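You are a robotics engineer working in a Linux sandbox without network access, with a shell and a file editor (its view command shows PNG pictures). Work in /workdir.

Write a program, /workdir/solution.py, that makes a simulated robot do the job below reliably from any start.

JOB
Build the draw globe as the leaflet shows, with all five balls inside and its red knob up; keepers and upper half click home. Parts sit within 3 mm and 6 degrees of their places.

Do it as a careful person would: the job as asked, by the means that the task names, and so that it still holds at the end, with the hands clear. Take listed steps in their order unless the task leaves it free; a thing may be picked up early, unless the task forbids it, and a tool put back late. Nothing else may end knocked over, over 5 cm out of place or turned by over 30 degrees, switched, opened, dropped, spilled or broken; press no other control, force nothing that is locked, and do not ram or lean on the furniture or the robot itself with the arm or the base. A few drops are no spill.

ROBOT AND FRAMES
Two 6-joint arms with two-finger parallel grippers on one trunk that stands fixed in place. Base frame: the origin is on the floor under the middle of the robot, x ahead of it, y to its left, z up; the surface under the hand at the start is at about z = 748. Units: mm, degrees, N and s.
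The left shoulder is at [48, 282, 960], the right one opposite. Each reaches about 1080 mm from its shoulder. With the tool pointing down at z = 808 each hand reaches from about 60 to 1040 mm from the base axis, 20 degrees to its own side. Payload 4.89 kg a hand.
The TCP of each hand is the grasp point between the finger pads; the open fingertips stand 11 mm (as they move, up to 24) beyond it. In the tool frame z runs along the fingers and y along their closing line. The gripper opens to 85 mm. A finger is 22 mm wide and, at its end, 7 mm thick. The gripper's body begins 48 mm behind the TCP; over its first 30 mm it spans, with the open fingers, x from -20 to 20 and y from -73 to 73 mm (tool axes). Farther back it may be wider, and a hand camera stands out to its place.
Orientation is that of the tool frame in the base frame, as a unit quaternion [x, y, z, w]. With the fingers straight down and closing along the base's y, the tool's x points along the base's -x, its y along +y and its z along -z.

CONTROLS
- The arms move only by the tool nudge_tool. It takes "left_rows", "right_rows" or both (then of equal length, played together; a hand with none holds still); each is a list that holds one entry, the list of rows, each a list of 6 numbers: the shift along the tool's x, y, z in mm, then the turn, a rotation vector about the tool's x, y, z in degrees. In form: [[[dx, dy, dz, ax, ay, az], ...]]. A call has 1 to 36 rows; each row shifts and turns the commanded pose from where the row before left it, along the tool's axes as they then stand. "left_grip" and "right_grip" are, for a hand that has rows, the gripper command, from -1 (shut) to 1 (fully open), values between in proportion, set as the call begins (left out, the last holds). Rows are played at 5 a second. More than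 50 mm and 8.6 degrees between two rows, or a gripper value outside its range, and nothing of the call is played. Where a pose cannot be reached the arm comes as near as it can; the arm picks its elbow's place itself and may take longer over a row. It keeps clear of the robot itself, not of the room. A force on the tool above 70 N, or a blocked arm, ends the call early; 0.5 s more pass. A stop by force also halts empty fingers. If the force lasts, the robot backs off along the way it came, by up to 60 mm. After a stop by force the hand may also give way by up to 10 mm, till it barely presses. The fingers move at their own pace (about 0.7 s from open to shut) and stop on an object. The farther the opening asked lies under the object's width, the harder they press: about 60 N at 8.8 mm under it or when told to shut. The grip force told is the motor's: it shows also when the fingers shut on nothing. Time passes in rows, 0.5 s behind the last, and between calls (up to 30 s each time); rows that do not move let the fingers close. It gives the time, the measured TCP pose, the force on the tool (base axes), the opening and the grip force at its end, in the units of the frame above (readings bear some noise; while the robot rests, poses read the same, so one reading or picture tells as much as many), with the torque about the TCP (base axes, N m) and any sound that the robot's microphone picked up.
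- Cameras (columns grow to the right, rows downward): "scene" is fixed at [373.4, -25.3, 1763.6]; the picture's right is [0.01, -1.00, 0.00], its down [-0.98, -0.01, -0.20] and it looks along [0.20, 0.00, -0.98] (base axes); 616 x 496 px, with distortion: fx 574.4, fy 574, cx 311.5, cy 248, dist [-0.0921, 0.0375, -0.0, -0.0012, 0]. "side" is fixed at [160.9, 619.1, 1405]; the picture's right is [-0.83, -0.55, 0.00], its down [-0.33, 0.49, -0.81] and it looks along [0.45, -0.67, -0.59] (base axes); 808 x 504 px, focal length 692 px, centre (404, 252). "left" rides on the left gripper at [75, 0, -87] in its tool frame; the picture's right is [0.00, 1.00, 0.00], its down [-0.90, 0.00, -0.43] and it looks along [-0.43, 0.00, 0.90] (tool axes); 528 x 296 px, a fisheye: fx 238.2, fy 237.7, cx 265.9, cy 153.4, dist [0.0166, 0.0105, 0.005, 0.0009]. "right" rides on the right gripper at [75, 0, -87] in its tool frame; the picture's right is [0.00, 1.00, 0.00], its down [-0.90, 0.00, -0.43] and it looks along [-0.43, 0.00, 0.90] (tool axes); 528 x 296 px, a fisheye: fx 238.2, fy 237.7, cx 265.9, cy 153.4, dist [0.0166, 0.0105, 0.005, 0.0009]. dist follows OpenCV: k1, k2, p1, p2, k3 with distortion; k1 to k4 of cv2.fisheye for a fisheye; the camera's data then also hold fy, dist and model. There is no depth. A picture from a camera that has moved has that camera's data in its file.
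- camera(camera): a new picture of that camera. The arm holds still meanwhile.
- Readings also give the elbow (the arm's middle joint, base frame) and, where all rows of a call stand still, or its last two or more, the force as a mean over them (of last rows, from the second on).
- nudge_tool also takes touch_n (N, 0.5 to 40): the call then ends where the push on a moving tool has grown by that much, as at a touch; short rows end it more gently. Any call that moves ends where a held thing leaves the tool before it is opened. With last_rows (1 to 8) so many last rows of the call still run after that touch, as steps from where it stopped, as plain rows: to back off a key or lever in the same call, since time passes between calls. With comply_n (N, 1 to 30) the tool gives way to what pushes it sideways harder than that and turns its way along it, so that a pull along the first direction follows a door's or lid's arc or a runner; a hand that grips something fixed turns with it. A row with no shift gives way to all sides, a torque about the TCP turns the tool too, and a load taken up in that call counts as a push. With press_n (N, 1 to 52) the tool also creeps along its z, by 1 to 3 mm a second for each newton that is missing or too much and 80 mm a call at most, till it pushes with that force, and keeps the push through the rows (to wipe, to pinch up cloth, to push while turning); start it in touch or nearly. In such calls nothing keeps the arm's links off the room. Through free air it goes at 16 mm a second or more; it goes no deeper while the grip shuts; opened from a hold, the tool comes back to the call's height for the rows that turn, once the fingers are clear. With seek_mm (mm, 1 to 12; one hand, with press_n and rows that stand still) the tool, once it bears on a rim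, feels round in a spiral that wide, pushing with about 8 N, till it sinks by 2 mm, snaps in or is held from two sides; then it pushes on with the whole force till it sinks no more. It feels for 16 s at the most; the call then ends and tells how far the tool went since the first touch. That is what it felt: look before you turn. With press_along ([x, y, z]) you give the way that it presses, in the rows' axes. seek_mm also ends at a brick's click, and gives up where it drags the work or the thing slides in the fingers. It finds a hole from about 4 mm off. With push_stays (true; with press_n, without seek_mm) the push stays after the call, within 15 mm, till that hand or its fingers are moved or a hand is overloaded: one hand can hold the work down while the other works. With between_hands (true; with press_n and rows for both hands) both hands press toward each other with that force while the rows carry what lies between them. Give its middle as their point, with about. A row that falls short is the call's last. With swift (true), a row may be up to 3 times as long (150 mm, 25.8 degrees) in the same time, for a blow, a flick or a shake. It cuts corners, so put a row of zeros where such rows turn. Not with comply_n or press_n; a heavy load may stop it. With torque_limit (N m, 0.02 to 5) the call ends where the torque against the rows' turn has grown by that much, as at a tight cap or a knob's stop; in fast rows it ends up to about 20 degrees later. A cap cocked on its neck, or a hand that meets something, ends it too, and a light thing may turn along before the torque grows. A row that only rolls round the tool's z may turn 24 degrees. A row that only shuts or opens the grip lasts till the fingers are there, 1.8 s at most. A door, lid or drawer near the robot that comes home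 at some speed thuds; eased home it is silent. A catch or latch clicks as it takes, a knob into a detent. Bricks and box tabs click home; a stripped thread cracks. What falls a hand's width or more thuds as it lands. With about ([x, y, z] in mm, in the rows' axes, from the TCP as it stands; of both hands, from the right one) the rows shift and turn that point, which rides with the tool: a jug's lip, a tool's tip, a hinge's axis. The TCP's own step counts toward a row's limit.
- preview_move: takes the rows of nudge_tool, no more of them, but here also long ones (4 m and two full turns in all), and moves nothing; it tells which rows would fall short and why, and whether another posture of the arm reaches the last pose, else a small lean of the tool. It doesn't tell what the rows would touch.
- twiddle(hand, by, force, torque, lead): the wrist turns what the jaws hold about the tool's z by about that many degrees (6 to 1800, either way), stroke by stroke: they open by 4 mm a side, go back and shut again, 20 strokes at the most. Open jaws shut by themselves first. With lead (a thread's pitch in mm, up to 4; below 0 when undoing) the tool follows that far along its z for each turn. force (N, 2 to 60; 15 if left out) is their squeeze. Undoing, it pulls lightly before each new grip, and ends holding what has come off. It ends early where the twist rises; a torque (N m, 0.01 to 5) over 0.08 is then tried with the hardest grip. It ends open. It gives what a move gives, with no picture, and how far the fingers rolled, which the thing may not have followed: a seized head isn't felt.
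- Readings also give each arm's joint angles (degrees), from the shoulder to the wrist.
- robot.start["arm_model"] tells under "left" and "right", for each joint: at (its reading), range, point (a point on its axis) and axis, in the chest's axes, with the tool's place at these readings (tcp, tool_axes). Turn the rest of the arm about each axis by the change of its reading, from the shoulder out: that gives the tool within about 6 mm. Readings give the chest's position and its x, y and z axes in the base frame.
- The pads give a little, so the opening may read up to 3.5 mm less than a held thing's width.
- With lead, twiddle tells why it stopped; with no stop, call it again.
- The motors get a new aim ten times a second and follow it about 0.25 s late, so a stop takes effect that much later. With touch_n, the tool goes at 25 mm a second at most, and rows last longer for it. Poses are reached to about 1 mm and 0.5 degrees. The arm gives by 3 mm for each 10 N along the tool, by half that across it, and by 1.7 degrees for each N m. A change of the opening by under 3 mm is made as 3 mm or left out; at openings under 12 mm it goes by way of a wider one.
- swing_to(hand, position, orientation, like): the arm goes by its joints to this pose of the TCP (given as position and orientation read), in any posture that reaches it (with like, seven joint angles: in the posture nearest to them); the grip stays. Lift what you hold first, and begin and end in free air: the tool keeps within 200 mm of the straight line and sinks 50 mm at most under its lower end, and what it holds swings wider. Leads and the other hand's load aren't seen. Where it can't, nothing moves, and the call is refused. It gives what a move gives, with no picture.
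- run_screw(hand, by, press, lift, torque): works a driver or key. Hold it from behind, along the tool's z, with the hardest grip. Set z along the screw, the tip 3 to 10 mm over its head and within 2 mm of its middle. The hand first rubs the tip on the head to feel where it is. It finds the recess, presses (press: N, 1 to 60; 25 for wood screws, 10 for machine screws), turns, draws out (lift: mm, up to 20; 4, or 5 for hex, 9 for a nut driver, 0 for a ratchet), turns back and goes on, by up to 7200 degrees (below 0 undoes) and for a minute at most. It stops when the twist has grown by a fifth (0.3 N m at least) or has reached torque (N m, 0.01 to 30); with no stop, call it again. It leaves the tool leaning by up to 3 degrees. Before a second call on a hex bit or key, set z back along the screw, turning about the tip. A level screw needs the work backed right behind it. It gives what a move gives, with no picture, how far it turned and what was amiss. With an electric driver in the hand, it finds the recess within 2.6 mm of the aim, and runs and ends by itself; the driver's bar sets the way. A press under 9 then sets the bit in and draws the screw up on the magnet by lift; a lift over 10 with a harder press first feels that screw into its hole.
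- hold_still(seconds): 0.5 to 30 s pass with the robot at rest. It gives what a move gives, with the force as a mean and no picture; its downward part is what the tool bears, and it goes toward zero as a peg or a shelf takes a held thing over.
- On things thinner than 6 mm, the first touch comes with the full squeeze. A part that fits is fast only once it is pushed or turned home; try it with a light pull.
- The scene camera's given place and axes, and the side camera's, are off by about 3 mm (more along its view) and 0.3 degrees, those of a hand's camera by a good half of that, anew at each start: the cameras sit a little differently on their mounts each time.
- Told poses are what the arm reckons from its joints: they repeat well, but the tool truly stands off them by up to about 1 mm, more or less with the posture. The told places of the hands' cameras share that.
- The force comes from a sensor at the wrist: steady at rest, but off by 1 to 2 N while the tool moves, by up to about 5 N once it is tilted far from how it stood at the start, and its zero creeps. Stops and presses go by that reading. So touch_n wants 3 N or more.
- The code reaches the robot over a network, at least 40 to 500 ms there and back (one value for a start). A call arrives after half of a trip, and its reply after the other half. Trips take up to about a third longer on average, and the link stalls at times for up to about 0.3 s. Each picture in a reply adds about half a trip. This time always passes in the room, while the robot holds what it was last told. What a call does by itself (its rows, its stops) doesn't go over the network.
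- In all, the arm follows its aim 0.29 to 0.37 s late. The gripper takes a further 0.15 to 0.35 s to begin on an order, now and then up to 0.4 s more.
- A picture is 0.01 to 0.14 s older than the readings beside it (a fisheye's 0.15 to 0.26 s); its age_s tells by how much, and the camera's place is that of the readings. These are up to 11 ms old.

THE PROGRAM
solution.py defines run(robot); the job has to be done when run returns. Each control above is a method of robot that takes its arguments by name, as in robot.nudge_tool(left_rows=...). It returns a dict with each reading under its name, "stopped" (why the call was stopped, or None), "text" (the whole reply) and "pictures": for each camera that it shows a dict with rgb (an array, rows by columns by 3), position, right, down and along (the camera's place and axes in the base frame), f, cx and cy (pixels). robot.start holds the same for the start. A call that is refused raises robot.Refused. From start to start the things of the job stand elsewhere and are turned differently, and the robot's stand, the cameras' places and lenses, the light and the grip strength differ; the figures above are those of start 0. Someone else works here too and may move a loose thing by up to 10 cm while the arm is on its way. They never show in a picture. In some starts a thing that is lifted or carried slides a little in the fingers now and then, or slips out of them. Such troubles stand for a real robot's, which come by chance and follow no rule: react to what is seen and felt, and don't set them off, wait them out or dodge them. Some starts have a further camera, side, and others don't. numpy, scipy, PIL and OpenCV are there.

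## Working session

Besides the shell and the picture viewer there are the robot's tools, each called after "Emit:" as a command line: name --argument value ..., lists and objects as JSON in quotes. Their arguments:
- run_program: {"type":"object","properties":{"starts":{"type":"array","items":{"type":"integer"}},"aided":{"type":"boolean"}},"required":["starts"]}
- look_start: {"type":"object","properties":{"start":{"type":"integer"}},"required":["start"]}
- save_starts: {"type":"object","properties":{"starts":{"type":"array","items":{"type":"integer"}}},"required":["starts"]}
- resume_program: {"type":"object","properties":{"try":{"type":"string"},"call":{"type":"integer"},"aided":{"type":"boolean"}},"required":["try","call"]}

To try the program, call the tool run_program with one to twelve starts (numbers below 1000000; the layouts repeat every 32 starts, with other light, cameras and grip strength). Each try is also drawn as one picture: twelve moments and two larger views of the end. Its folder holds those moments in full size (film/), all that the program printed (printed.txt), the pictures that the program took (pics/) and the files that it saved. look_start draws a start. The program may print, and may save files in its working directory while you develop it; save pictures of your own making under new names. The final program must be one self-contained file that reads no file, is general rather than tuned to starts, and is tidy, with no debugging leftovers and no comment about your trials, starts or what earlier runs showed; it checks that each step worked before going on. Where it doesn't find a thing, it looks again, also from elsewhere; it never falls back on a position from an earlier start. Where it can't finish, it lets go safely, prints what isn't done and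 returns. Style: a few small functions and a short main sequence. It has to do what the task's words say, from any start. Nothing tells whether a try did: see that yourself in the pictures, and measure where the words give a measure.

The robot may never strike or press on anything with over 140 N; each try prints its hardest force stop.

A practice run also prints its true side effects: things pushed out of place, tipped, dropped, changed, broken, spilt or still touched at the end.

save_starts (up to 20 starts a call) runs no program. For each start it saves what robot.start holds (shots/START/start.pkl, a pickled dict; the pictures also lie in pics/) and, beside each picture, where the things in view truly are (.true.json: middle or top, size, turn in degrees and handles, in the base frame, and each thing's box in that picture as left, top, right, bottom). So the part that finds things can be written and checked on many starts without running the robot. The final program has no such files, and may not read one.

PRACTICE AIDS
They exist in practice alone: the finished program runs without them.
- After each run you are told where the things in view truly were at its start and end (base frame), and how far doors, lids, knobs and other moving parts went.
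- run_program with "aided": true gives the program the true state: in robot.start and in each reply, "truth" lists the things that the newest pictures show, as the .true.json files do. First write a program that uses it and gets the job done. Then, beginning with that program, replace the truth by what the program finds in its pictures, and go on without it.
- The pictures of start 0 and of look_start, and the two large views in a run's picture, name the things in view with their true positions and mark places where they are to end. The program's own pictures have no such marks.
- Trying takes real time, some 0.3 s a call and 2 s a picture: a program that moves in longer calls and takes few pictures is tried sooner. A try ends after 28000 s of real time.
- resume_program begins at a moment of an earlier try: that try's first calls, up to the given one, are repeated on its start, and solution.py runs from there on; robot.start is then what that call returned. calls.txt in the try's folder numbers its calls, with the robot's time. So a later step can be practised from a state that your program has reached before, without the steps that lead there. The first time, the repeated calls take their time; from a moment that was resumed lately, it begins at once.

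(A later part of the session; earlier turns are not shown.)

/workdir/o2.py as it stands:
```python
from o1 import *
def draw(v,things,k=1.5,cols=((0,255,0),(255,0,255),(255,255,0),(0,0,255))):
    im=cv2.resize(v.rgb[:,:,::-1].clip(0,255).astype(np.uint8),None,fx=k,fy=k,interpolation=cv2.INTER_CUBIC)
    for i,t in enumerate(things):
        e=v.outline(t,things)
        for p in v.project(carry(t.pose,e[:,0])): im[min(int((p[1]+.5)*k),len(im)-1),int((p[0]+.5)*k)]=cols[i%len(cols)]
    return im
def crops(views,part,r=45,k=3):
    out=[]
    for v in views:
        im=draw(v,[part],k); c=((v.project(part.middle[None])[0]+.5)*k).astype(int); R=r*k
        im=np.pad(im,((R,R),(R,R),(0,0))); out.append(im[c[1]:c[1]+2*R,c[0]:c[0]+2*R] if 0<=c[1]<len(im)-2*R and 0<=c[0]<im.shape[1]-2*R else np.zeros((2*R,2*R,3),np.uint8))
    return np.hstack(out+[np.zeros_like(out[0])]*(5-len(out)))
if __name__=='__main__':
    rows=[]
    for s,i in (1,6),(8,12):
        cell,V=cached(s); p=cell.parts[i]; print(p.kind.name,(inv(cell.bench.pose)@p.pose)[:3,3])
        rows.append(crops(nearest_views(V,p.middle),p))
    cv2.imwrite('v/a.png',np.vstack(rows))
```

```bash
cd /workdir && cat src/a_geometry.py src/c_vision.py
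```

```text
"""Builds the draw globe: finds each part with the hand cameras, plans a grasp and fits it."""
import collections
import contextlib
import copy
import functools
import itertools

import cv2
import numpy as np
from scipy.spatial.transform import Rotation

X, Y, Z = np.eye(3)
inv = np.linalg.inv


# ------------------------------------------------------------------ poses and solids

def pose(at=(0, 0, 0), turn=(0, 0, 0)):
    """A 4x4 pose from a place (mm) and a rotation vector (degrees)."""
    matrix = np.eye(4)
    matrix[:3, :3] = Rotation.from_rotvec(turn, degrees=True).as_matrix()
    matrix[:3, 3] = at
    return matrix


def turned(axis, degrees):
    return pose(turn=axis * degrees)


def turn_of(matrix):
    return Rotation.from_matrix(matrix[:3, :3]).as_rotvec(degrees=True)


def nudge(pivot, values):
    """The motion that shifts by three values and turns by three more, in the pivot's axes."""
    return pivot @ pose(values[:3], values[3:]) @ inv(pivot)


def carry(frame, points):
    return points @ frame[:3, :3].T + frame[:3, 3]


def length(vectors):
    return np.sqrt(np.einsum('...i,...i->...', vectors, vectors))


def unit(vectors):
    return vectors / np.maximum(length(vectors), 1e-9)[..., None]


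def box(x, y, z, frame=np.eye(4)):
    """A block; each extent is a (low, high) pair or a width about the middle."""
    spans = np.array([s if np.ndim(s) else (-s / 2, s / 2) for s in (x, y, z)], float)
    return 'box', frame @ pose(spans.mean(1)), np.diff(spans)[:, 0] / 2


def rod(radius, span, frame=np.eye(4)):
    """A cylinder along the frame's z."""
    return ('rod',) + box(2 * radius, 2 * radius, span, frame)[1:]


def ball(radius, at=(0, 0, 0)):
    return 'ball', pose(at), np.full(3, float(radius))


def solid_distance(solid, points):
    kind, frame, half = solid
    local = (points - frame[:3, 3]) @ frame[:3, :3]
    if kind == 'ball':
        return length(local) - half[0]
    if kind == 'rod':
        local[..., 0] = local[..., 1] = length(local[..., :2])
    over = np.abs(local) - half
    inside = np.minimum(np.maximum(np.maximum(over[..., 0], over[..., 1]), over[..., 2]), 0)
    return length(np.maximum(over[..., kind == 'rod':], 0)) + inside


def solid_edges(solid, step):
    """Points on a solid's edges: rows of place, tangent and the two faces' normals."""
    kind, frame, half = solid
    rows = []
    if kind == 'box':
        for (t, a, b), i, j in itertools.product([(X, Y, Z), (Y, Z, X), (Z, X, Y)], (-1, 1), (-1, 1)):
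            count = max(2, round(2 * half @ t / step))
            rows += [[(t * ((2 * k + 1) / count - 1) + i * a + j * b) * half, t, i * a, j * b]
                     for k in range(count)]
    if kind == 'rod':
        for angle, i in itertools.product(np.arange(0, 2 * np.pi, step / half[0]), (-1, 1)):
            out = X * np.cos(angle) + Y * np.sin(angle)
            rows.append([(out + i * Z) * half, np.cross(Z, out), out, i * Z])
    rows = np.reshape(rows, (-1, 4, 3)) @ frame[:3, :3].T
    rows[:, 0] += frame[:3, 3]
    return rows


def solid_skin(solid, step):
    """Points on a solid's curved faces: rows of place and normal."""
    kind, frame, half = solid
    rows = np.zeros((0, 2, 3))
    if kind == 'rod':
        count = max(2, round(2 * half[2] / step))
        angle, height = np.meshgrid(np.arange(36) * np.pi / 18, (2 * np.arange(count) + 1) / count - 1)
        out = np.stack([np.cos(angle), np.sin(angle), 0 * angle], -1).reshape(-1, 3)
        rows = np.stack([(out + height.reshape(-1, 1) * Z) * half, out], 1)
    if kind == 'ball':
        height = np.linspace(-1, 1, 400)
        angle, across = np.arange(400) * 2.39996, np.sqrt(1 - height ** 2)
        out = np.stack([across * np.cos(angle), across * np.sin(angle), height], 1)
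        rows = np.stack([out * half, out], 1)
    rows = rows @ frame[:3, :3].T
    rows[:, 0] += frame[:3, 3]
    return rows


class Shape:
    """Solids less holes. `marks` only add edges; `bulk` only takes up room (glass, margins)."""

    def __init__(self, solids, holes=(), marks=(), bulk=(), step=3.0):
        self.solids, self.holes, self.bulk = list(solids), list(holes), list(bulk)
        self.marks, self.step = list(marks), step
        corners = np.array(list(itertools.product((-1, 1), repeat=3)))
        corners = np.vstack([carry(frame, corners * half) for _, frame, half in self.solids + self.bulk])
        self.bounds = box(*zip(corners.min(0), corners.max(0)))

    def distance(self, points, with_bulk=False):
        solids = self.solids + self.bulk * with_bulk
        result = np.min([solid_distance(s, points) for s in solids], 0, initial=1e4)
        for hole in self.holes:
            result = np.maximum(result, -solid_distance(hole, points))
        return result

    def surface(self, step):
        """Points all over the outside, about `step` apart."""
        points = []
        for kind, frame, half in self.solids + self.bulk:
            grid = itertools.product(*[np.linspace(-1, 1, max(2, round(2 * h / step) + 1)) for h in half])
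            cube = np.array([p for p in grid if np.abs(p).max() == 1])
            rounded = slice({'box': 0, 'rod': 2, 'ball': 3}[kind])
            cube[:, rounded] = unit(cube[:, rounded]) * np.abs(cube[:, rounded]).max(1, keepdims=True, initial=0)
            points.append(carry(frame, cube * half))
        points = np.vstack(points)
        return points[np.abs(self.distance(points, True)) < 0.05]

    def points(self):
        return self.surface(1.5 + length(self.bounds[2]) / 12)

    def filled(self):
        return Shape(self.solids + self.bulk)

    def hulls(self):
        return [Shape([solid]).surface(max(10, solid[2].max() / 8)) for solid in self.solids]

    def creases(self):
        rows = np.vstack([solid_edges(s, self.step) for s in self.solids + self.holes])
        filled = sum(self.distance(rows[:, 0] + 0.1 * (i * rows[:, 2] + j * rows[:, 3])) < 0
                     for i in (-1, 1) for j in (-1, 1))
        marked = [solid_edges(s, self.step) for s in self.marks]
        return np.vstack([rows[filled % 2 == 1]] + marked)[:, :2]

    def skin(self):
        rows = np.vstack([solid_skin(s, self.step) for s in self.solids])
        return rows[np.abs(self.distance(rows[:, 0])) < 0.05]


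class Thing:
    """A shape at a pose; `doubt` is by how many mm it may really stand out beyond that."""

    def __init__(self, shape, where, doubt=1.0):
        self.shape, self.pose, self.doubt = shape, where, doubt

    @property
    def middle(self):
        return carry(self.pose, self.shape.bounds[1][:3, 3])

    def distance(self, points, with_bulk=False, reach=40):
        """Distance from the thing; beyond `reach` that from its bounding box will do."""
        local = carry(inv(self.pose), points)
        result = solid_distance(self.shape.bounds, local)
        near = result < reach
        if near.any():
            result[near] = self.shape.distance(local[near], with_bulk)
        return result


def distance(things, points, with_bulk=False):
    result = np.full(points.shape[:-1], 1e4)
    for thing in things:
        result = np.minimum(result, thing.distance(points, with_bulk))
    return result


# ------------------------------------------------------------------ pictures

EDGE_CONTRAST = 0.015
GAMMA = 2.2
SURE, LIKELY = 0.8, 0.55


def ramp(values, zero, one):
    return ((values - zero) / (one - zero)).clip(0, 1)


def edge_tensor(image, faint):
    """Per pixel: the products of the image's slopes, and the square of a slope too faint to count."""
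    across, down = (cv2.Scharr(image, -1, dx, 1 - dx, scale=1 / 32) for dx in (1, 0))
    return np.stack([across * across, across * down, down * down, faint ** 2], -1)


class View:
    """A hand camera's picture, with the hand's own fingers as they stood in it."""

    def __init__(self, picture, arm):
        self.arm, self.hand, self.told = arm, gripper_shape(round(arm.gap)), np.eye(4)
        self.told[:3] = np.stack([picture[key] for key in ('right', 'down', 'along', 'position')], 1)
        self.focal = np.array([picture['f'], picture['fy']])
        self.centre = np.array([picture['cx'], picture['cy']])
        self.lens = np.array(picture['dist'])
        self.rgb = cv2.GaussianBlur(picture['rgb'].astype(np.float32), (0, 0), 0.6)
        light = cv2.GaussianBlur((picture['rgb'].astype(np.float32) / 255 + 0.1) ** GAMMA, (0, 0), 0.6)
        self.tensor = edge_tensor(light, EDGE_CONTRAST * GAMMA * cv2.GaussianBlur(light, (0, 0), 2)).mean(2)

    def by_hue(self):
        view, yellow = copy.copy(self), np.log(self.rgb + 8) @ np.float32([0.5, 0.5, -1])
        view.tensor = edge_tensor(yellow, np.full_like(yellow, 0.04))
        return view

    def suited_to(self, thing):
        """This view; for a ball, which is about as bright as wood, with the edges of hue instead."""
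        return self.by_hue if thing.shape is BALL else self

    @property
    def tool(self):
        return pose(self.arm.offset) @ self.told @ inv(CAMERA_MOUNT)

    @property
    def camera(self):
        return self.tool @ self.arm.mount

    def colours(self):
        """Per pixel: how much it looks like each colour, like an edge and like wood in shade."""
        logs = np.log(self.rgb + 8)
        neutral = self.rgb[(np.abs(np.diff(logs)).max(-1) < 0.15) & (self.rgb.min(-1) > 110)]
        white = np.percentile(np.vstack([neutral, np.full((500, 3), 200)]), 70, axis=0)
        red, yellow = np.moveaxis(-np.diff(logs - np.log(white + 8)), -1, 0)
        light = (self.rgb / white).max(-1)
        wood = ramp(red, 0.04, 0.1) * ramp(yellow, 0.1, 0.2) * ramp(yellow - red, -0.04, 0.03)
        patches = ramp(yellow - np.abs(red), 0.18, 0.32) * ramp(red, -0.05, 0) * ramp(light, 0.5, 0.7)
        edge = np.sqrt(self.tensor[..., 0] + self.tensor[..., 2])
        around = cv2.GaussianBlur(edge, (0, 0), 3)
        return np.stack([
            ramp(light, 0.7, 0.5) * ramp(np.abs(red), 0.13, 0.07) * ramp(np.abs(yellow), 0.2, 0.1),
            wood,
            ramp(light, 0.9, 0.7) * ramp(red, 0.03, 0.1) * ramp(yellow, 0.35, 0.22),
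            ramp(red - yellow, 0.15, 0.45),
            cv2.erode(cv2.dilate(patches, np.ones((9, 9))), np.ones((7, 7))),
            cv2.GaussianBlur((edge - around) / (around + 1.5 * np.sqrt(self.tensor[..., 3])), (0, 0), 0.7),
            ramp(light / np.median([1, *light[wood > 0.9]]), 0.92, 0.78)], -1).astype(np.float16)

    def cues(self, backdrop):
        """The colours, less the lit wood of the backdrop, and last where they count at all."""
        cues, everywhere = self.colours.astype(np.float32), np.moveaxis(np.indices(self.rgb.shape[:2])[::-1], 0, -1)
        cues[..., WOOD] *= 1 - 0.75 * self.covered(backdrop) * (1 - cues[..., -1])
        cues[..., -1] = 1
        return cues * (self.within(everywhere) & ~self.covered([Thing(self.hand, self.tool)]))[..., None]

    def covered(self, things):
        mask = np.zeros(self.rgb.shape[:2], np.uint8)
        for thing in things:
            for hull in thing.shape.hulls:
                local = carry(inv(self.camera) @ thing.pose, hull)
                spots = self.pixels(local[unit(local)[:, 2] > 0.2]).astype(np.int32)
                if len(spots):
                    cv2.fillConvexPoly(mask, cv2.convexHull(spots), 1)
        return cv2.dilate(mask, np.ones((7, 7))) > 0

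    def pixels(self, local):
        """Where points given in the camera's frame appear."""
        aside = length(local[..., :2]) + 1e-9
        angle = np.arctan2(aside, local[..., 2])
        bent = angle * (1 + np.polyval([*self.lens[::-1], 0], angle ** 2))
        return local[..., :2] * (bent / aside)[..., None] * self.focal + self.centre

    def project(self, points):
        return self.pixels(carry(inv(self.camera), points))

    def within(self, pixels):
        size = np.array(self.rgb.shape[1::-1])
        return ((pixels > 2) & (pixels < size - 3)).all(-1) & (length(pixels - self.centre) < 262)

    def sees(self, points, things=()):
        """Which points lie in the picture with none of the things, nor the hand, before them."""
        seen, rays = self.within(self.project(points)), self.camera[:3, 3] - points
        sight = points[::10, None] + np.linspace(0, 1, 20)[:, None] * rays[::10, None]
        things = [thing for thing in (Thing(self.hand, self.tool), *things)
                  if thing.distance(sight, reach=-np.inf).min(initial=np.inf) < 20]
        depth, rays = length(rays) - 25, unit(rays)
        gone = np.full(len(points), 0.7)
        for _ in range(40):
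            active = np.flatnonzero(seen & (gone < depth))
            if not len(active):
                break
            room = distance(things, points[active] + gone[active, None] * rays[active])
            seen[active] = room > -0.02
            gone[active] += np.maximum(room, 0.3 * gone[active].clip(max=12))
        return seen

    def outline(self, thing, others=()):
        """The thing's edges that show here, as places and tangents in its own frame."""
        eye = carry(inv(thing.pose), self.camera[:3, 3])
        skin = thing.shape.skin
        rays = unit(eye - skin[:, 0])
        rim = np.abs((rays * skin[:, 1]).sum(1)) < 0.087
        rims = np.stack([skin[rim, 0] + 0.05 * skin[rim, 1], np.cross(skin[rim, 1], rays[rim])], 1)
        edges = np.vstack([thing.shape.creases, rims])
        edges = edges[np.abs((unit(eye - edges[:, 0]) * edges[:, 1]).sum(1)) < 0.97]
        return edges[self.sees(carry(thing.pose, edges[:, 0]), {thing, *others})]

    def edge_normals(self, placing, edges):
        """Pixels of the edges under a thing-to-camera placing, and the normals to them there."""
        spots = self.pixels(carry(placing, edges[:, 0]))
        along = unit(self.pixels(carry(placing, edges[:, 0] + 0.1 * edges[:, 1])) - spots)
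        return spots, along[:, ::-1] * (1, -1)

    def nearest_edges(self, spots, normals, spread):
        """How far along each normal the picture's edge lies (pixels), and how sure that is."""
        steps = np.arange(-np.ceil(5 * spread) - 1, np.ceil(5 * spread) + 2) / 2
        line = (spots[:, None] + steps[:, None] * normals[:, None]).astype(np.float32)
        tensor = cv2.remap(self.tensor, line, None, cv2.INTER_CUBIC)
        nx, ny = normals.T[..., None]
        facing = (tensor[..., 0] * nx * nx + 2 * tensor[..., 1] * nx * ny + tensor[..., 2] * ny * ny).clip(1e-9)
        total = np.maximum(tensor[..., 0] + tensor[..., 2], facing)
        slope = np.sqrt(facing)
        before, here, after = slope[:, :-2], slope[:, 1:-1], slope[:, 2:]
        peak = (here > before) & (here >= after)
        offset = steps[1:-1] + peak * 0.25 * (before - after) / np.minimum(before - 2 * here + after, -1e-9)
        strength = (facing / (total + np.abs(tensor[..., 3])))[:, 1:-1] ** 3
        weight = peak * strength * np.exp(-0.5 * (offset / spread) ** 2)
        vote = weight * np.sqrt(here)
        return (vote * offset).sum(1) / (vote.sum(1) + 1e-9), weight.max(1)


def match_edges(sightings, slack, spreads):
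    """Least-squares fit of parameters, each held near zero by its slack, to the pictures' edges.

    A sighting is (view, edges, placing), where placing(parameters) leads into the camera's frame.
    """
    values, nudges = np.zeros(len(slack)), 0.01 * np.eye(len(slack))
    for spread in spreads:
        normal_matrix = np.diag(np.array(slack, float) ** -2)
        pull = -normal_matrix @ values
        for view, edges, placing in (sighting for sighting in sightings if len(sighting[1])):
            spots, normals = view.edge_normals(placing(values), edges)
            offsets, weights = view.nearest_edges(spots, normals, spread)
            weights *= min(1, 40 / len(edges))
            moved = view.pixels(np.array([carry(placing(values + n), edges[:, 0]) for n in nudges]))
            rates = ((moved - spots) * normals).sum(-1) / 0.01
            normal_matrix += rates * weights @ rates.T
            pull += rates @ (weights * offsets)
        values += np.linalg.solve(normal_matrix, pull)
    return values


def refine(group, views, others, slack, pivot=None):
    """Moves the things together onto the pictures' edges, within about `slack`: three shifts and
    three turns in the pivot's axes."""
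    pivot = pose(group[0].middle) if pivot is None else pivot
    for spreads in (3, 2, 1.5), (1, 1, 0.7, 0.7):
        sightings = [(view.suited_to(thing), view.outline(thing, [*group, *others]),
                      lambda values, view=view, thing=thing: inv(view.camera) @ nudge(pivot, values) @ thing.pose)
                     for view in views for thing in group]
        motion = nudge(pivot, match_edges(sightings, slack, spreads))
        for thing in group:
            thing.pose = motion @ thing.pose


def calibrate(arm, views, things):
    """Fits how the camera sits on the hand and how far off the arm reckons, from its open pads
    and from things whose places are known."""
    def mount(values):
        return arm.mount @ pose(values[:3], values[3:6])

    for spreads in (3, 2, 2), (1.5, 1, 1, 0.7, 0.7):
        sightings = [(view, PAD_EDGES, lambda values: inv(mount(values))) for view in views]
        sightings += [(view, view.outline(thing, things), lambda values, view=view, thing=thing:
                       inv(pose(values[6:]) @ view.tool @ mount(values)) @ thing.pose)
                      for view in views for thing in things]
        values = match_edges(sightings, np.repeat((1.5, 0.3, 2), 3), spreads)
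        arm.mount, arm.offset = mount(values), arm.offset + values[6:]


def edge_share(group, views, others=(), unseen=0.0):
    """How much of the things' outlines the pictures bear out; `unseen` where they show none."""
    weights = [np.full(10, unseen)]
    for thing, view in itertools.product(group, views):
        edges = view.outline(thing, others)
        if len(edges):
            spots, normals = view.edge_normals(inv(view.camera) @ thing.pose, edges)
            weights.append(view.suited_to(thing).nearest_edges(spots, normals, 0.8)[1])
    return np.concatenate(weights).mean()


def scan(thing, poses, views, others):
    """Puts the thing in that one of the poses which the pictures' edges bear out best."""
    thing.pose = max(poses, key=lambda where: edge_share([Thing(thing.shape, where)], views, others))


def colour_at(points, colour, views, things):
    """The colour's cue at the points, once for each view that shows them."""
    return [float(view.colours[round(row), round(column), colour]) for view in views
            for column, row in view.project(points[view.sees(points, things)])]


def likeness(part, views, others):
    """About 1 where the views show the part at its pose, near 0 where not; NaN if it is hidden."""
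    inside = carry(part.pose, part.kind.probes[0])
    opaque = [Thing(other.shape.filled, other.pose) for other in others if other is not part]
    colours = colour_at(inside, part.kind.colour, views, opaque)
    if len(colours) < len(inside) / 4:
        return np.nan
    if part.kind is BALLS:
        return np.mean(colours) + edge_share([part], views, others) / 2
    return min(1, 2 * np.mean(colours)) * edge_share([part], views, others) / 0.55


def still_there(part, view, others):
    """Whether one view, with its glare and its narrow sight, speaks for the part being at its pose."""
    return edge_share([part], [view], others, 0.5) > 0.25 or not likeness(part, [view], others) < LIKELY


def has_slid(shape, hold, before, after):
    """Whether a held part's edges have left the pixels where an earlier view shows them."""
    edges = before.outline(Thing(shape, before.tool @ hold))
    spots, normals = before.edge_normals(inv(before.arm.mount) @ hold, edges)
    offsets, weights = before.nearest_edges(spots, normals, 1.5)
    spots, weights = spots + offsets[:, None] * normals, weights * normals[:, 1] ** 2
    shifts = np.arange(-8, 9)
    shares = np.array([after.nearest_edges(spots + (0, shift), normals, 0.8)[1] @ weights for shift in shifts])
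    return shares[np.abs(shifts) < 2].max() < max(0.27 * weights.sum(), 0.7 * shares[np.abs(shifts) > 2].max())


def read_roll(wheel, views):
    """Turns the wheel about its axis to match its square insert, trusting near, head-on views most."""
    grid = np.stack(np.meshgrid(*2 * [np.arange(-12, 12.1, 0.4)]), -1)
    total = 0
    for view in views:
        eye = carry(inv(wheel.pose), view.camera[:3, 3])
        face = carry(wheel.pose, np.insert(grid, 0, 8.4 * np.sign(eye[0]), -1))
        face = cv2.remap(view.rgb[..., 0], view.project(face).astype(np.float32), None, cv2.INTER_CUBIC)
        down, across = np.gradient(face)
        slopes = (across + 1j * down)[(length(grid) > 5.5) & (length(grid) < 12)] + 1e-9
        total += (eye[0] / (eye @ eye)) ** 4 * (slopes ** 4 / np.abs(slopes) ** 2).sum() / (np.abs(slopes) ** 2).sum()
    wheel.pose = wheel.pose @ turned(X, np.degrees(np.angle(total)) / 4)
```

```bash
cd /workdir && cat src/d_find.py; cat exp/log.py; cat o6.py; cat lv.py | head -80; cat sm.sh sl.sh build.sh
```

```text
# ------------------------------------------------------------------ finding things

class Evidence:
    """A block of space; each cell holds the mean of the cues that the views show there."""

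    def __init__(self, views, region, step, supports, backdrop=()):
        _, frame, half = region
        counts = (2 * half / step).astype(int) + 1
        self.views, self.supports = views, supports
        self.frame = frame @ pose(-half) @ np.diag([step, step, step, 1])
        self.places = carry(self.frame.astype(np.float32), np.moveaxis(np.indices(counts, np.float32), 0, -1))
        self.cues = np.zeros((*counts, ROOM + 1), np.float32)
        for view in views:
            cues, to_camera = view.cues(backdrop), inv(view.camera).astype(np.float32)
            for layer, places in zip(self.cues, self.places):
                local = carry(to_camera, places)
                shown = cv2.remap(cues, view.pixels(local).astype(np.float32), None, cv2.INTER_LINEAR)
                layer += shown * (300 / length(local).clip(250))[..., None] ** 3
        self.cues /= self.cues[..., -1:] + 0.3
        self.cues[[0, -1]] = self.cues[:, [0, -1]] = self.cues[:, :, [0, -1]] = -0.5
        self.explain({*supports, *backdrop})
        self.cues[..., ROOM] = [distance(supports, places, True) for places in self.places]

    def explain(self, things):
        """Takes the room of known things out of the evidence."""
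        for thing, (layer, places) in itertools.product(things, zip(self.cues, self.places)):
            depth = Thing(thing.shape.filled, thing.pose).distance(places, reach=2)
            layer[depth < 1, :ROOM] = layer[depth < 1, :ROOM].clip(max=-0.01)
            layer[depth < -1.5, :ROOM] = -0.5

    def sample(self, poses, points, cue):
        if len(poses) > 4000:
            return np.vstack([self.sample(half, points, cue) for half in np.array_split(poses, 2)])
        cells = (inv(self.frame) @ poses).astype(np.float32)
        at = cells[:, :3, :3] @ points.T.astype(np.float32) + cells[:, :3, 3:] + 0.5
        at = np.ravel_multi_index(at.astype(np.int32).transpose(1, 0, 2), self.cues.shape[:3], mode='clip')
        return self.cues.reshape(-1, self.cues.shape[3])[at, cue]

    def score(self, kind, poses):
        """High where a part has its colour inside, none outside, edges on its own, and a support."""
        inside, outside, edges, room = map(functools.partial(self.sample, poses), kind.probes,
                                           (kind.colour, kind.colour, EDGE, ROOM))
        return (inside.mean(1) - outside.clip(0).sum(1) / ((outside >= 0).sum(1) + 1)
                + 2 * edges.sum(1) / max(1, edges.shape[1]) - 0.04 * (np.abs(room.min(1)) - 1.5).clip(0))

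    def guesses(self, kind, count):
        """The likeliest different poses, by hill climbing from many places of the right colour."""
        random, swarm = np.random.default_rng(0), 2000 + 8000 * len(kind.rests) * bool(len(kind.probes[2]))
        odds = self.cues[..., kind.colour].clip(0) ** 2 * (0.03 + self.cues[..., EDGE].clip(0))
        odds = (odds * (self.cues[..., ROOM] < 2 * kind.size)).ravel() + 1e-9
        seeds = self.places.reshape(-1, 3)[random.choice(len(odds), swarm, p=odds / odds.sum(dtype=float))]
        leaning = (random.random(swarm) < 0.4) & (kind.slack is TUMBLING)
        free = leaning[:, None] | (Z > 0)
        turns = (Rotation.from_rotvec(random.normal(0, 0.4, (swarm, 3)) * free)
                 * Rotation.from_rotvec(random.uniform(0, 2 * np.pi, (swarm, 1)) * Z))
        poses = random.choice(kind.rests, swarm)
        poses[:, :3, :3] = turns.as_matrix() @ poses[:, :3, :3]
        poses[:, :3, 3] = seeds - np.einsum('nij,nj->ni', poses[:, :3, :3], random.choice(kind.probes[0], swarm))
        for _ in range(3):
            poses[:, 2, 3] -= self.sample(poses, kind.probes[3], ROOM).min(1)
        scores, middle = np.full(swarm, -np.inf), kind.shape.bounds[1][:3, 3]
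        for stride in np.geomspace(3 + kind.size / 10, 0.5, 80):
            steps = random.normal(0, stride, (2, len(poses), 3)) * (random.random((2, len(poses), 3)) < 0.6)
            trials = poses.copy()
            trials[:, :3, :3] = Rotation.from_rotvec(steps[0] * free / kind.size).as_matrix() @ poses[:, :3, :3]
            steps[1, ~free[:, 0], 2] *= 0.3
            trials[:, :3, 3] += steps[1] + (poses - trials)[:, :3, :3] @ middle
            tried = self.score(kind, trials) - 0.03 * free[:, 0]
            poses[tried > scores], scores = trials[tried > scores], np.maximum(tried, scores)
            keep = np.argsort(-scores)[:int(0.9 * len(scores)) + 60]
            poses, scores, free = poses[keep], scores[keep], free[keep]
        found, flip = [], nudge(pose(middle), [0, 0, 0, *180 * (Y if len(kind.rests) > 1 else Z)])
        for where in poses:
            near = [apart for other in found if (apart := kind.apart(where, other))[0] < kind.size]
            if len(found) < count and len(near) < 3 and all((apart > (5, 20)).any() for apart in near):
                found += [where, where @ flip] if not near and kind.apart(where, where @ flip)[1] > 20 else [where]
        return found

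    def find(self, kind, known, count=9):
        """The best fit of a part of this kind, and its likeness."""
        fits, taken = [], [Thing(thing.shape.filled, thing.pose) for thing in known if thing.shape is not SHIRTS]
        for where in self.guesses(kind, count):
            part, merit = Part(kind, where), self.score(kind, where[None])[0]
            views = nearest_views(self.views, part.middle)
            part.settle(self.supports)
            refine([part], views, known, kind.slack)
            part.settle(self.supports)
            free = np.mean(distance(taken, carry(part.pose, kind.probes[0])) < 0) < 0.15
            like = free * np.nan_to_num(likeness(part, views, known))
            fits.append((like + free + min(merit, self.score(kind, part.pose[None])[0] + 0.15), part, like))
        return max(fits, key=lambda fit: fit[0])[1:]


def nearest_views(views, point):
    views = [view for view in views if view.sees(point[None])[0]]
    return sorted(views, key=lambda view: length(view.camera[:3, 3] - point))[:5]


# ================================================================== DEV ONLY: logging and resuming
import os, pickle, sys, time, json, traceback
np.set_printoptions(precision=1, suppress=True, linewidth=200, floatmode='fixed')
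NAME = {'base': 'draw globe base', 'upright': 'forked upright', 'keeper': 'axle keeper', 'hand wheel': 'hand wheel', 'ball': 'number ball', 'lower half': 'lower globe half', 'upper half': 'upper globe half'}
class D: calls = 0; t = 0; truth = []; cell = None; last = None; t0 = time.time(); views = []
def LOG(*a):
    with open('log.txt', 'a') as f: print(f'[{D.calls} {D.t:.0f}s]', *a, file=f)
class Proxy:
    def __init__(s, r): s._r = r; s.start = r.start; s.Refused = r.Refused
    def __getattr__(s, n):
        def call(**k):
            out = getattr(s._r, n)(**k); D.calls += 1; D.t = out.get('t', D.t)
            if n == 'camera':
                D.truth = out.get('truth') or []
                D.last = out['pictures'][k['camera']]
            if out.get('stopped') or out.get('heard'): LOG('   ', n, 'stopped:', str(out.get('stopped')).split('; the comm')[0][:130], '| heard:', out.get('heard'))
            return out
        return call
def terr(p):
    T = [t for t in D.truth if t['name'] == NAME.get(p.kind.name)]
    if not T: return ''
    t = min(T, key=lambda t: length(t['centre'] - p.middle)); tilt = np.degrees(np.arccos(p.pose[2, 2].clip(-1, 1)))
    top = carry(p.pose, p.shape.points); c = (top.min(0) + top.max(0)) / 2
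    return f"err{c - t['centre']} tilt {tilt:.0f}/{t.get('tilt')} yaw {np.degrees(np.arctan2(p.pose[1,0],p.pose[0,0])):.0f}/{t.get('yaw')}"
def state(cell):
    return dict(bench=cell.bench and cell.bench.pose, around=[t.pose for t in cell.around], parts=[(p.kind.name, p.pose, p.fitted) for p in cell.parts],
                arms=[(a.mount, a.offset, a.bias, a.tool) for a in cell.arms])
def restore(cell, d):
    K = {k.name: k for k in [*PLACES, BASES]}
    cell.bench = Part(BENCHES, d['bench']); cell.bench.doubt = 1; cell.table.pose = d['bench']
    cell.around = [Thing(SHIRTS,d['around'][0],4),Thing(OTHER_KIT,d['around'][0],3),Thing(OTHER_TRAY,d['around'][0]),Thing(LEAFLET,d['around'][-1],4)]
    cell.parts = [Part(K[n], w) for n, w, f in d['parts']]; cell.base = cell.parts[0]
    for p, (n, w, f) in zip(cell.parts, d['parts']): p.fitted, p.doubt = f, 1 if f else p.doubt
    for a, (m, o, b, t) in zip(cell.arms, d['arms']): a.mount, a.offset, a.bias, a.tool = m, o, b, t
def wrap(name, after=None, before=None, owner=None):
    f = getattr(owner, name) if owner else globals()[name]
    def g(*a, **k):
        b = before(*a, **k) if before else None
        out = f(*a, **k)
        if after: after(out, b, *a, **k)
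        return out
    setattr(owner, name, g) if owner else globals().__setitem__(name, g)
def _fit(cell, kind):
    os.makedirs('st', exist_ok=True); pickle.dump(state(cell), open(f'st/{D.calls}.pkl', 'wb')); LOG(f'== {kind.name} (real {time.time()-D.t0:.0f}s cpu {time.process_time():.0f}s)')
def _look(v, b, arm):
    os.makedirs('st', exist_ok=True)
    pickle.dump((arm.name, D.last, arm.gap, state(D.cell), arm.load and D.cell.parts.index(arm.load), D.truth), open(f'st/v{D.calls}.pkl', 'wb')); v.n = D.calls
def _like(out, b, part, views, others):
    who = sys._getframe(2).f_code.co_name
    if who not in ('find', 'still_there') and not (who == 'inspect' and not out < SURE): LOG(f'    like {who} {part.kind.name} {out:.2f}', terr(part))
tl = lambda T: np.degrees(np.arccos(-T[2, 2].clip(-1, 1)))
def _pick(cell, g, views): g.grip is None or LOG(f'  pick {g.arm.name} cost {g.cost:.1f} tilt {tl(g.part.pose@g.grip):.0f}/{tl(g.seat@g.grip):.0f} w {g.width} at', (inv(cell.bench.pose) @ g.part.pose)[:3, 3], 'up', g.part.pose[2, :3])
def delta(a, b): e = inv(a) @ b; return np.r_[e[:3, 3], turn_of(e)]
class Trouble(Exception):
    def __init__(s, m): super().__init__(m); os.makedirs('st', exist_ok=True); pickle.dump(state(D.cell), open(f'st/t{D.calls}.pkl', 'wb')); LOG('!! TROUBLE', m, 'in', [f.name for f in traceback.extract_stack()[-5:-1]])
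wrap('fit_one', before=_fit); wrap('look', _look, owner=Arm); wrap('likeness', _like)
wrap('pick_up', lambda o, b, c, g, v: LOG(f'  held gap {g.arm.gap:.1f}'), _pick)
wrap('cheaper', lambda o, b, g, h: LOG(f'    cheaper {g.cost:.1f} {h.cost:.1f}'))
wrap('choose_drag', lambda o, *a: LOG('    roll', o))
wrap('lower_onto', lambda o, b, arm, seat, entry, *a: LOG(f'    short {shortfall(arm, seat, entry):.1f} F', np.array(arm.reading[arm.name+'_contact_force'])))
wrap('sighted', lambda o, b, cell, view, seat: LOG(f'    sighted {edge_share(cell.globe, [view], cell.things()):.2f}', (o - seat)[:3, 3], terr(view.arm.load) if view.arm.load else ''))
wrap('still_there', lambda o, b, p, v, th: LOG(f'    there {o} {p.kind.name} edge {edge_share([p], [v], th, .5):.2f}', terr(p)))
wrap('press', lambda o, b, arm, f, *a, **k: LOG(f'    press {f} moved', arm.tool[:3, 3] - b, 'clicked', arm.clicked), lambda arm, *a, **k: arm.tool[:3, 3].copy(), owner=Arm)
wrap('take_stock', lambda o, b, cell, *v: LOG('  stock', *[f'{p.kind.name[:3]}{(inv(cell.bench.pose) @ p.pose)[:3, 3].round().astype(int)}' for p in cell.parts]))
wrap('find_base', lambda o, b, cell, v: LOG('  calib', *[np.r_[delta(CAMERA_MOUNT, a.mount), a.offset] for a in cell.arms], terr(cell.base)))
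wrap('check_globe', lambda o, b, cell, *a: LOG('    globe', *[f'{p.kind.name[:3]}{cell.misfit(p)[0][:2]}' for p in cell.globe[1:]], 'base moved', delta(b, cell.base.pose)[[0, 1, 5]]), lambda cell, *a: cell.base.pose)
wrap('lead', before=lambda cell, p, sh: LOG('== lead', p.kind.name, sh[0]))
wrap('slide_in', lambda o, *a: o or LOG('    NOT IN'))
_init, _run, _prepare = Cell.__init__, run, prepare
def _cell(s, robot): _init(s, robot); D.cell = s
Cell.__init__ = _cell
def prepare(cell):
    if cell.arms[0].robot.start.get('pictures') and cell.arms[0].robot.start['t'] < 1: return _prepare(cell)
    folder, call = open('/workdir/resume.txt').read().split(); D.calls = int(call)
    restore(cell, pickle.load(open(f'/workdir/runs/{folder}/st/{call}.pkl', 'rb')))
    for a in cell.arms: a.tool = a.measured
    return True
def run(robot):
    try: _run(Proxy(robot))
    except Exception: LOG(traceback.format_exc()); raise
    import resource; LOG(f'END real {time.time()-D.t0:.0f}s cpu {time.process_time():.0f}s rss {resource.getrusage(0).ru_maxrss>>10}')
"""kinematic dry run with perfect vision on cached cells (o6.py 5) or on a logged state (o6.py 017_start5:40)"""
from lv import *
import traceback
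def sim(cell,tag):
    t0=time.time(); N={'rows':0,'looks':0}
    def play(arm,tools,settle=2,gap=None,**o):
        N['rows']+=len(tools)+settle; arm.reading=dict(arm.reading); arm.clicked=True
        if tools:
            ok=arm.posture(np.array(tools))[0]<0.02
            if not ok.all(): print(tag,'  unreachable rows in',[f.name for f in traceback.extract_stack()[-4:-1]])
            arm.follow(tools[-1])
        if gap is not None: arm.reading[arm.name+'_finger_gap']=gap or N.get('w',0)
        if o.get("touch_n")==5 and len(tools)>10 and arm.load.kind not in (WHEELS,BALLS) and sys._getframe(3).f_code.co_name=='slide_in': arm.follow(pose(6*Z)@arm.tool); return False
        return o.get("touch_n")!=5 or len(tools)>10
    def look(arm): N['looks']+=1; return types.SimpleNamespace(tool=arm.tool,arm=arm)
    Arm.play,Arm.look=play,look
    g.update(scan=lambda t,poses,*a:setattr(t,'pose',poses[20 if t.kind is BASES else 6] if t.fitted else poses[0]),refine=lambda *a:None,likeness=lambda *a:1.,edge_share=lambda *a:.6,still_there=lambda *a:True,read_roll=lambda *a:None,has_slid=lambda *a:False,colour_at=lambda *a:[0],take_stock=lambda *a:None)
    def pick(cell,gr,views): os.environ.get('V') and print('   pick',gr.part.kind.name,gr.arm and gr.arm.name,round(gr.cost,1),gr.width,(inv(cell.bench.pose)@gr.part.pose)[:3,3],gr.part.pose[2,:3]); N['w']=gr.width; N['g']=gr; pick_up(cell,gr,views)
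    def lay(cell,arm,seat): p=arm.load; lay_down(cell,arm,seat); p.pose=seat; p.pose=pose(-distance(cell.supports,carry(seat,p.shape.points)).min()*Z)@seat; print(tag,'  stopover',p.kind.name)
    g.update(pick_up=pick,lay_down=lay,prepare=lambda c:None)
    def tr(s,m): print(tag,'TROUBLE',m,[f.name for f in traceback.extract_stack()[-6:-1]]); raise SystemError
    Trouble.__init__=tr
    try:
        survey(cell); build(cell); [cell.park(a) for a in cell.arms]
    except SystemError: pickle.dump([(a.tool,a.hold) for a in cell.arms],open('/tmp/fail.pkl','wb'))
    except Trouble: traceback.print_exc(limit=-4,file=sys.stdout)
    print(tag,'done',N['rows'],N['looks'],f'{time.time()-t0:.0f}s',flush=True)
for a in sys.argv[1:]:
    sim(lstate(*a.split(':')) if ':' in a else cached(int(a))[0],a)
"""lv.py RUN call[:x,y,r] ... : overlays the logged state on logged views -> v/a.png"""
from o2 import *
def restore(d,s):
    robot=types.SimpleNamespace(start=common.start(s%32)); cell=Cell(robot); K={k.name:k for k in [*PLACES,BASES]}
    if d['bench'] is not None:
        cell.bench=Part(BENCHES,d['bench']); cell.bench.doubt=1; cell.table.pose=d['bench']
    cell.around=[Thing(SHIRTS,d['around'][0],4),Thing(OTHER_KIT,d['around'][0],3),Thing(OTHER_TRAY,d['around'][0]),Thing(LEAFLET,d['around'][-1],4)] if d['around'] else []
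    cell.parts=[Part(K[n],w) for n,w,f in d['parts']]; cell.base=cell.parts[0] if cell.parts else None
    for p,(n,w,f) in zip(cell.parts,d['parts']): p.fitted,p.doubt=f,1 if f else p.doubt
    for a,(m,o,b,t) in zip(cell.arms,d['arms']): a.mount,a.offset,a.bias,a.tool=m,o,b,t
    return cell
def folder(run): return sorted(glob.glob(f'/workdir/runs/{run}*'))[0]
def lstate(run,n):
    f=folder(run); return restore(pickle.load(open(f'{f}/st/{n}.pkl','rb')),int(f.split('start')[-1]))
def lview(run,n,cell=None):
    f=folder(run); name,p,gap,d,ld,truth=pickle.load(open(f'{f}/st/v{n}.pkl','rb'))
    c=cell or restore(d,int(f.split('start')[-1])); a=c.arms[name=='right']; a.reading=dict(a.reading); a.reading[name+'_finger_gap']=gap
    if ld and not cell: a.load=c.parts[ld]; a.hold=inv(a.tool)@a.load.pose
    v=View(p,a); v.truth=truth; return c,v
def calls(run): return sorted(int(os.path.basename(x)[1:-4]) for x in glob.glob(folder(run)+'/st/v*.pkl'))
if __name__=='__main__':
    ims=[]
    for a in sys.argv[2:]:
        n,_,z=a.partition(':'); cell,v=lview(sys.argv[1],int(n))
        if z:
            x,y,r=map(int,z.split(',')); k=220/r; im=np.pad(draw(v,cell.parts,k),((440,440),(440,440),(0,0))); im=im[int(y*k)+440-185:int(y*k)+440+185,int(x*k)+440-330:int(x*k)+440+330]
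        else: im=draw(v,cell.parts,1.25)
        ims.append(cv2.putText(im.copy(),n,(30,30),0,.8,(0,255,255),2))
    ims+=[np.zeros_like(ims[0])]*(len(ims)%2)
    cv2.imwrite('v/a.png',np.vstack([np.hstack(ims[i:i+2]) for i in range(0,len(ims),2)]))
#!/bin/bash
# sm.sh RUNPREFIX : one line of events and the final misfits per start
for d in /workdir/runs/$1*; do echo "${d##*start}: $(grep -E 'TROUBLE|NOT IN|== lead|  roll|cheaper|Error' $d/log.txt | sed -E 's/ [0-9]+s\]/]/; s/ in \[.*//; s/ +/ /g; s/!! TROUBLE //; s/np.float64//' | cut -c1-60 | uniq -f1 | tr '\n' ';') $(grep END $d/log.txt | sed 's/.*END//')"; done
#!/bin/bash
# sl.sh RUN from to : short log between calls
awk -v a=${2:-0} -v b=${3:-99999} '{n=substr($1,2)+0; if ($1 !~ /^\[/) n=last; last=n; if (n>=a && n<=b) print}' $(ls -d /workdir/runs/$1* | head -1)/log.txt | sed -E 's/ [0-9]+s\]/]/; s/nudge_tool stopped: stopped in row [0-9]+ \((left|right) hand\): the force on the tool changed by as much as was asked/touch/; s/ \| heard: None//; s/nudge_tool stopped: None//; s/  +/ /g; s/\[ /[/g' | cut -c1-${W:-170}
#!/bin/sh
# usage: build.sh [snippet ...]   (snippets from exp/ are appended)
cd /workdir
cat src/*.py > solution.py
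for f in "$@"; do cat exp/$f.py >> solution.py; done
python -c "import ast;ast.parse(open('/workdir/solution.py').read())" && wc -l solution.py
```

```bash
cd /workdir && W=200 ./sl.sh 022_start57 95 140; ls runs/022_start57/st | tr '\n' ' ' | head -c 1500; python lv.py 022_start57 117 119 121 104
```

```text
[98] like relocate lower half 1.28 err[-0.7 -0.8 0.4] tilt 0/0 yaw 90/-90.0
[98] pick left cost 0.0 tilt 0/0 w 8 at [64.0 208.5 64.0] up [-0.0 0.0 1.0]
[101] there True lower half edge 0.69 err[-0.5 -0.7 0.4] tilt 0/0 yaw 90/-90.0
[106] held gap 8.0
[107] nudge_tool stopped: stopped in row 9 (left hand): the held thing left the tool | heard: thud
[107] !! TROUBLE it slipped out of the fingers in ['fit_one', 'insert', 'go', 'play']
[109] == lower half (real 492s cpu 80s)
[115] like relocate lower half 0.00 err[-87.9 -101.9 -49.7] tilt 0/51 yaw 1/-97.0
[121] like relocate lower half 1.10 err[10.8 5.2 16.0] tilt 52/51 yaw -97/-97.0
[121] roll (22, None)
[121] cheaper 22.0 22.0
[121] !! TROUBLE there is no room to grasp it in ['fetch', 'g', 'pick_up', 'reach_for']
[121] == lower half (real 539s cpu 100s)
[127] like relocate lower half 1.12 err[10.7 5.1 16.1] tilt 52/51 yaw -97/-97.0
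[127] roll (22, None)
[127] cheaper 22.0 22.0
[127] !! TROUBLE there is no room to grasp it in ['fetch', 'g', 'pick_up', 'reach_for']
[127] == lower half (real 564s cpu 107s)
[133] like relocate lower half 1.11 err[10.6 5.0 16.0] tilt 52/51 yaw -97/-97.0
[133] roll (22, None)
[133] cheaper 22.0 22.0
[133] !! TROUBLE there is no room to grasp it in ['fetch', 'g', 'pick_up', 'reach_for']
[133] == lower half (real 585s cpu 114s)
[139] like relocate lower half 1.08 err[10.7 5.2 16.1] tilt 52/51 yaw -97/-97.0
[139] roll (22, None)
[139] cheaper 22.0 22.0
[139] !! TROUBLE there is no room to grasp it in ['fetch', 'g', 'pick_up', 'reach_for']
[139] == lower half (real 616s cpu 122s)
109.pkl 121.pkl 127.pkl 133.pkl 139.pkl 145.pkl 151.pkl 157.pkl 163.pkl 169.pkl 40.pkl 67.pkl 92.pkl t107.pkl t121.pkl t127.pkl t133.pkl t139.pkl t145.pkl t151.pkl t157.pkl t163.pkl t169.pkl t175.pkl v101.pkl v105.pkl v11.pkl v111.pkl v113.pkl v115.pkl v117.pkl v119.pkl v121.pkl v123.pkl v125.pkl v127.pkl v129.pkl v13.pkl v131.pkl v133.pkl v135.pkl v137.pkl v139.pkl v141.pkl v143.pkl v145.pkl v147.pkl v149.pkl v15.pkl v151.pkl v153.pkl v155.pkl v157.pkl v159.pkl v161.pkl v163.pkl v165.pkl v167.pkl v169.pkl v17.pkl v171.pkl v173.pkl v175.pkl v19.pkl v21.pkl v23.pkl v26.pkl v28.pkl v3.pkl v30.pkl v32.pkl v34.pkl v36.pkl v38.pkl v40.pkl v43.pkl v45.pkl v47.pkl v50.pkl v54.pkl v57.pkl v6.pkl v65.pkl v67.pkl v69.pkl v71.pkl v73.pkl v76.pkl v80.pkl v83.pkl v9.pkl v90.pkl v92.pkl v94.pkl v96.pkl v98.pkl Traceback (most recent call last):
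  File "/workdir/lv.py", line 24, in <module>
    n,_,z=a.partition(':'); cell,v=lview(sys.argv[1],int(n))
                                   ~~~~~^^^^^^^^^^^^^^^^^^^^
  File "/workdir/lv.py", line 16, in lview
    f=folder(run); name,p,gap,d,ld,truth=pickle.load(open(f'{f}/st/v{n}.pkl','rb'))
                                                     ~~~~^^^^^^^^^^^^^^^^^^^^^^^^^
FileNotFoundError: [Errno 2] No such file or directory: '/workdir/runs/022_start57/st/v104.pkl'
```

```bash
cd /workdir && python lv.py 022_start57 117 119 121 105
```

```text
(no output)
```

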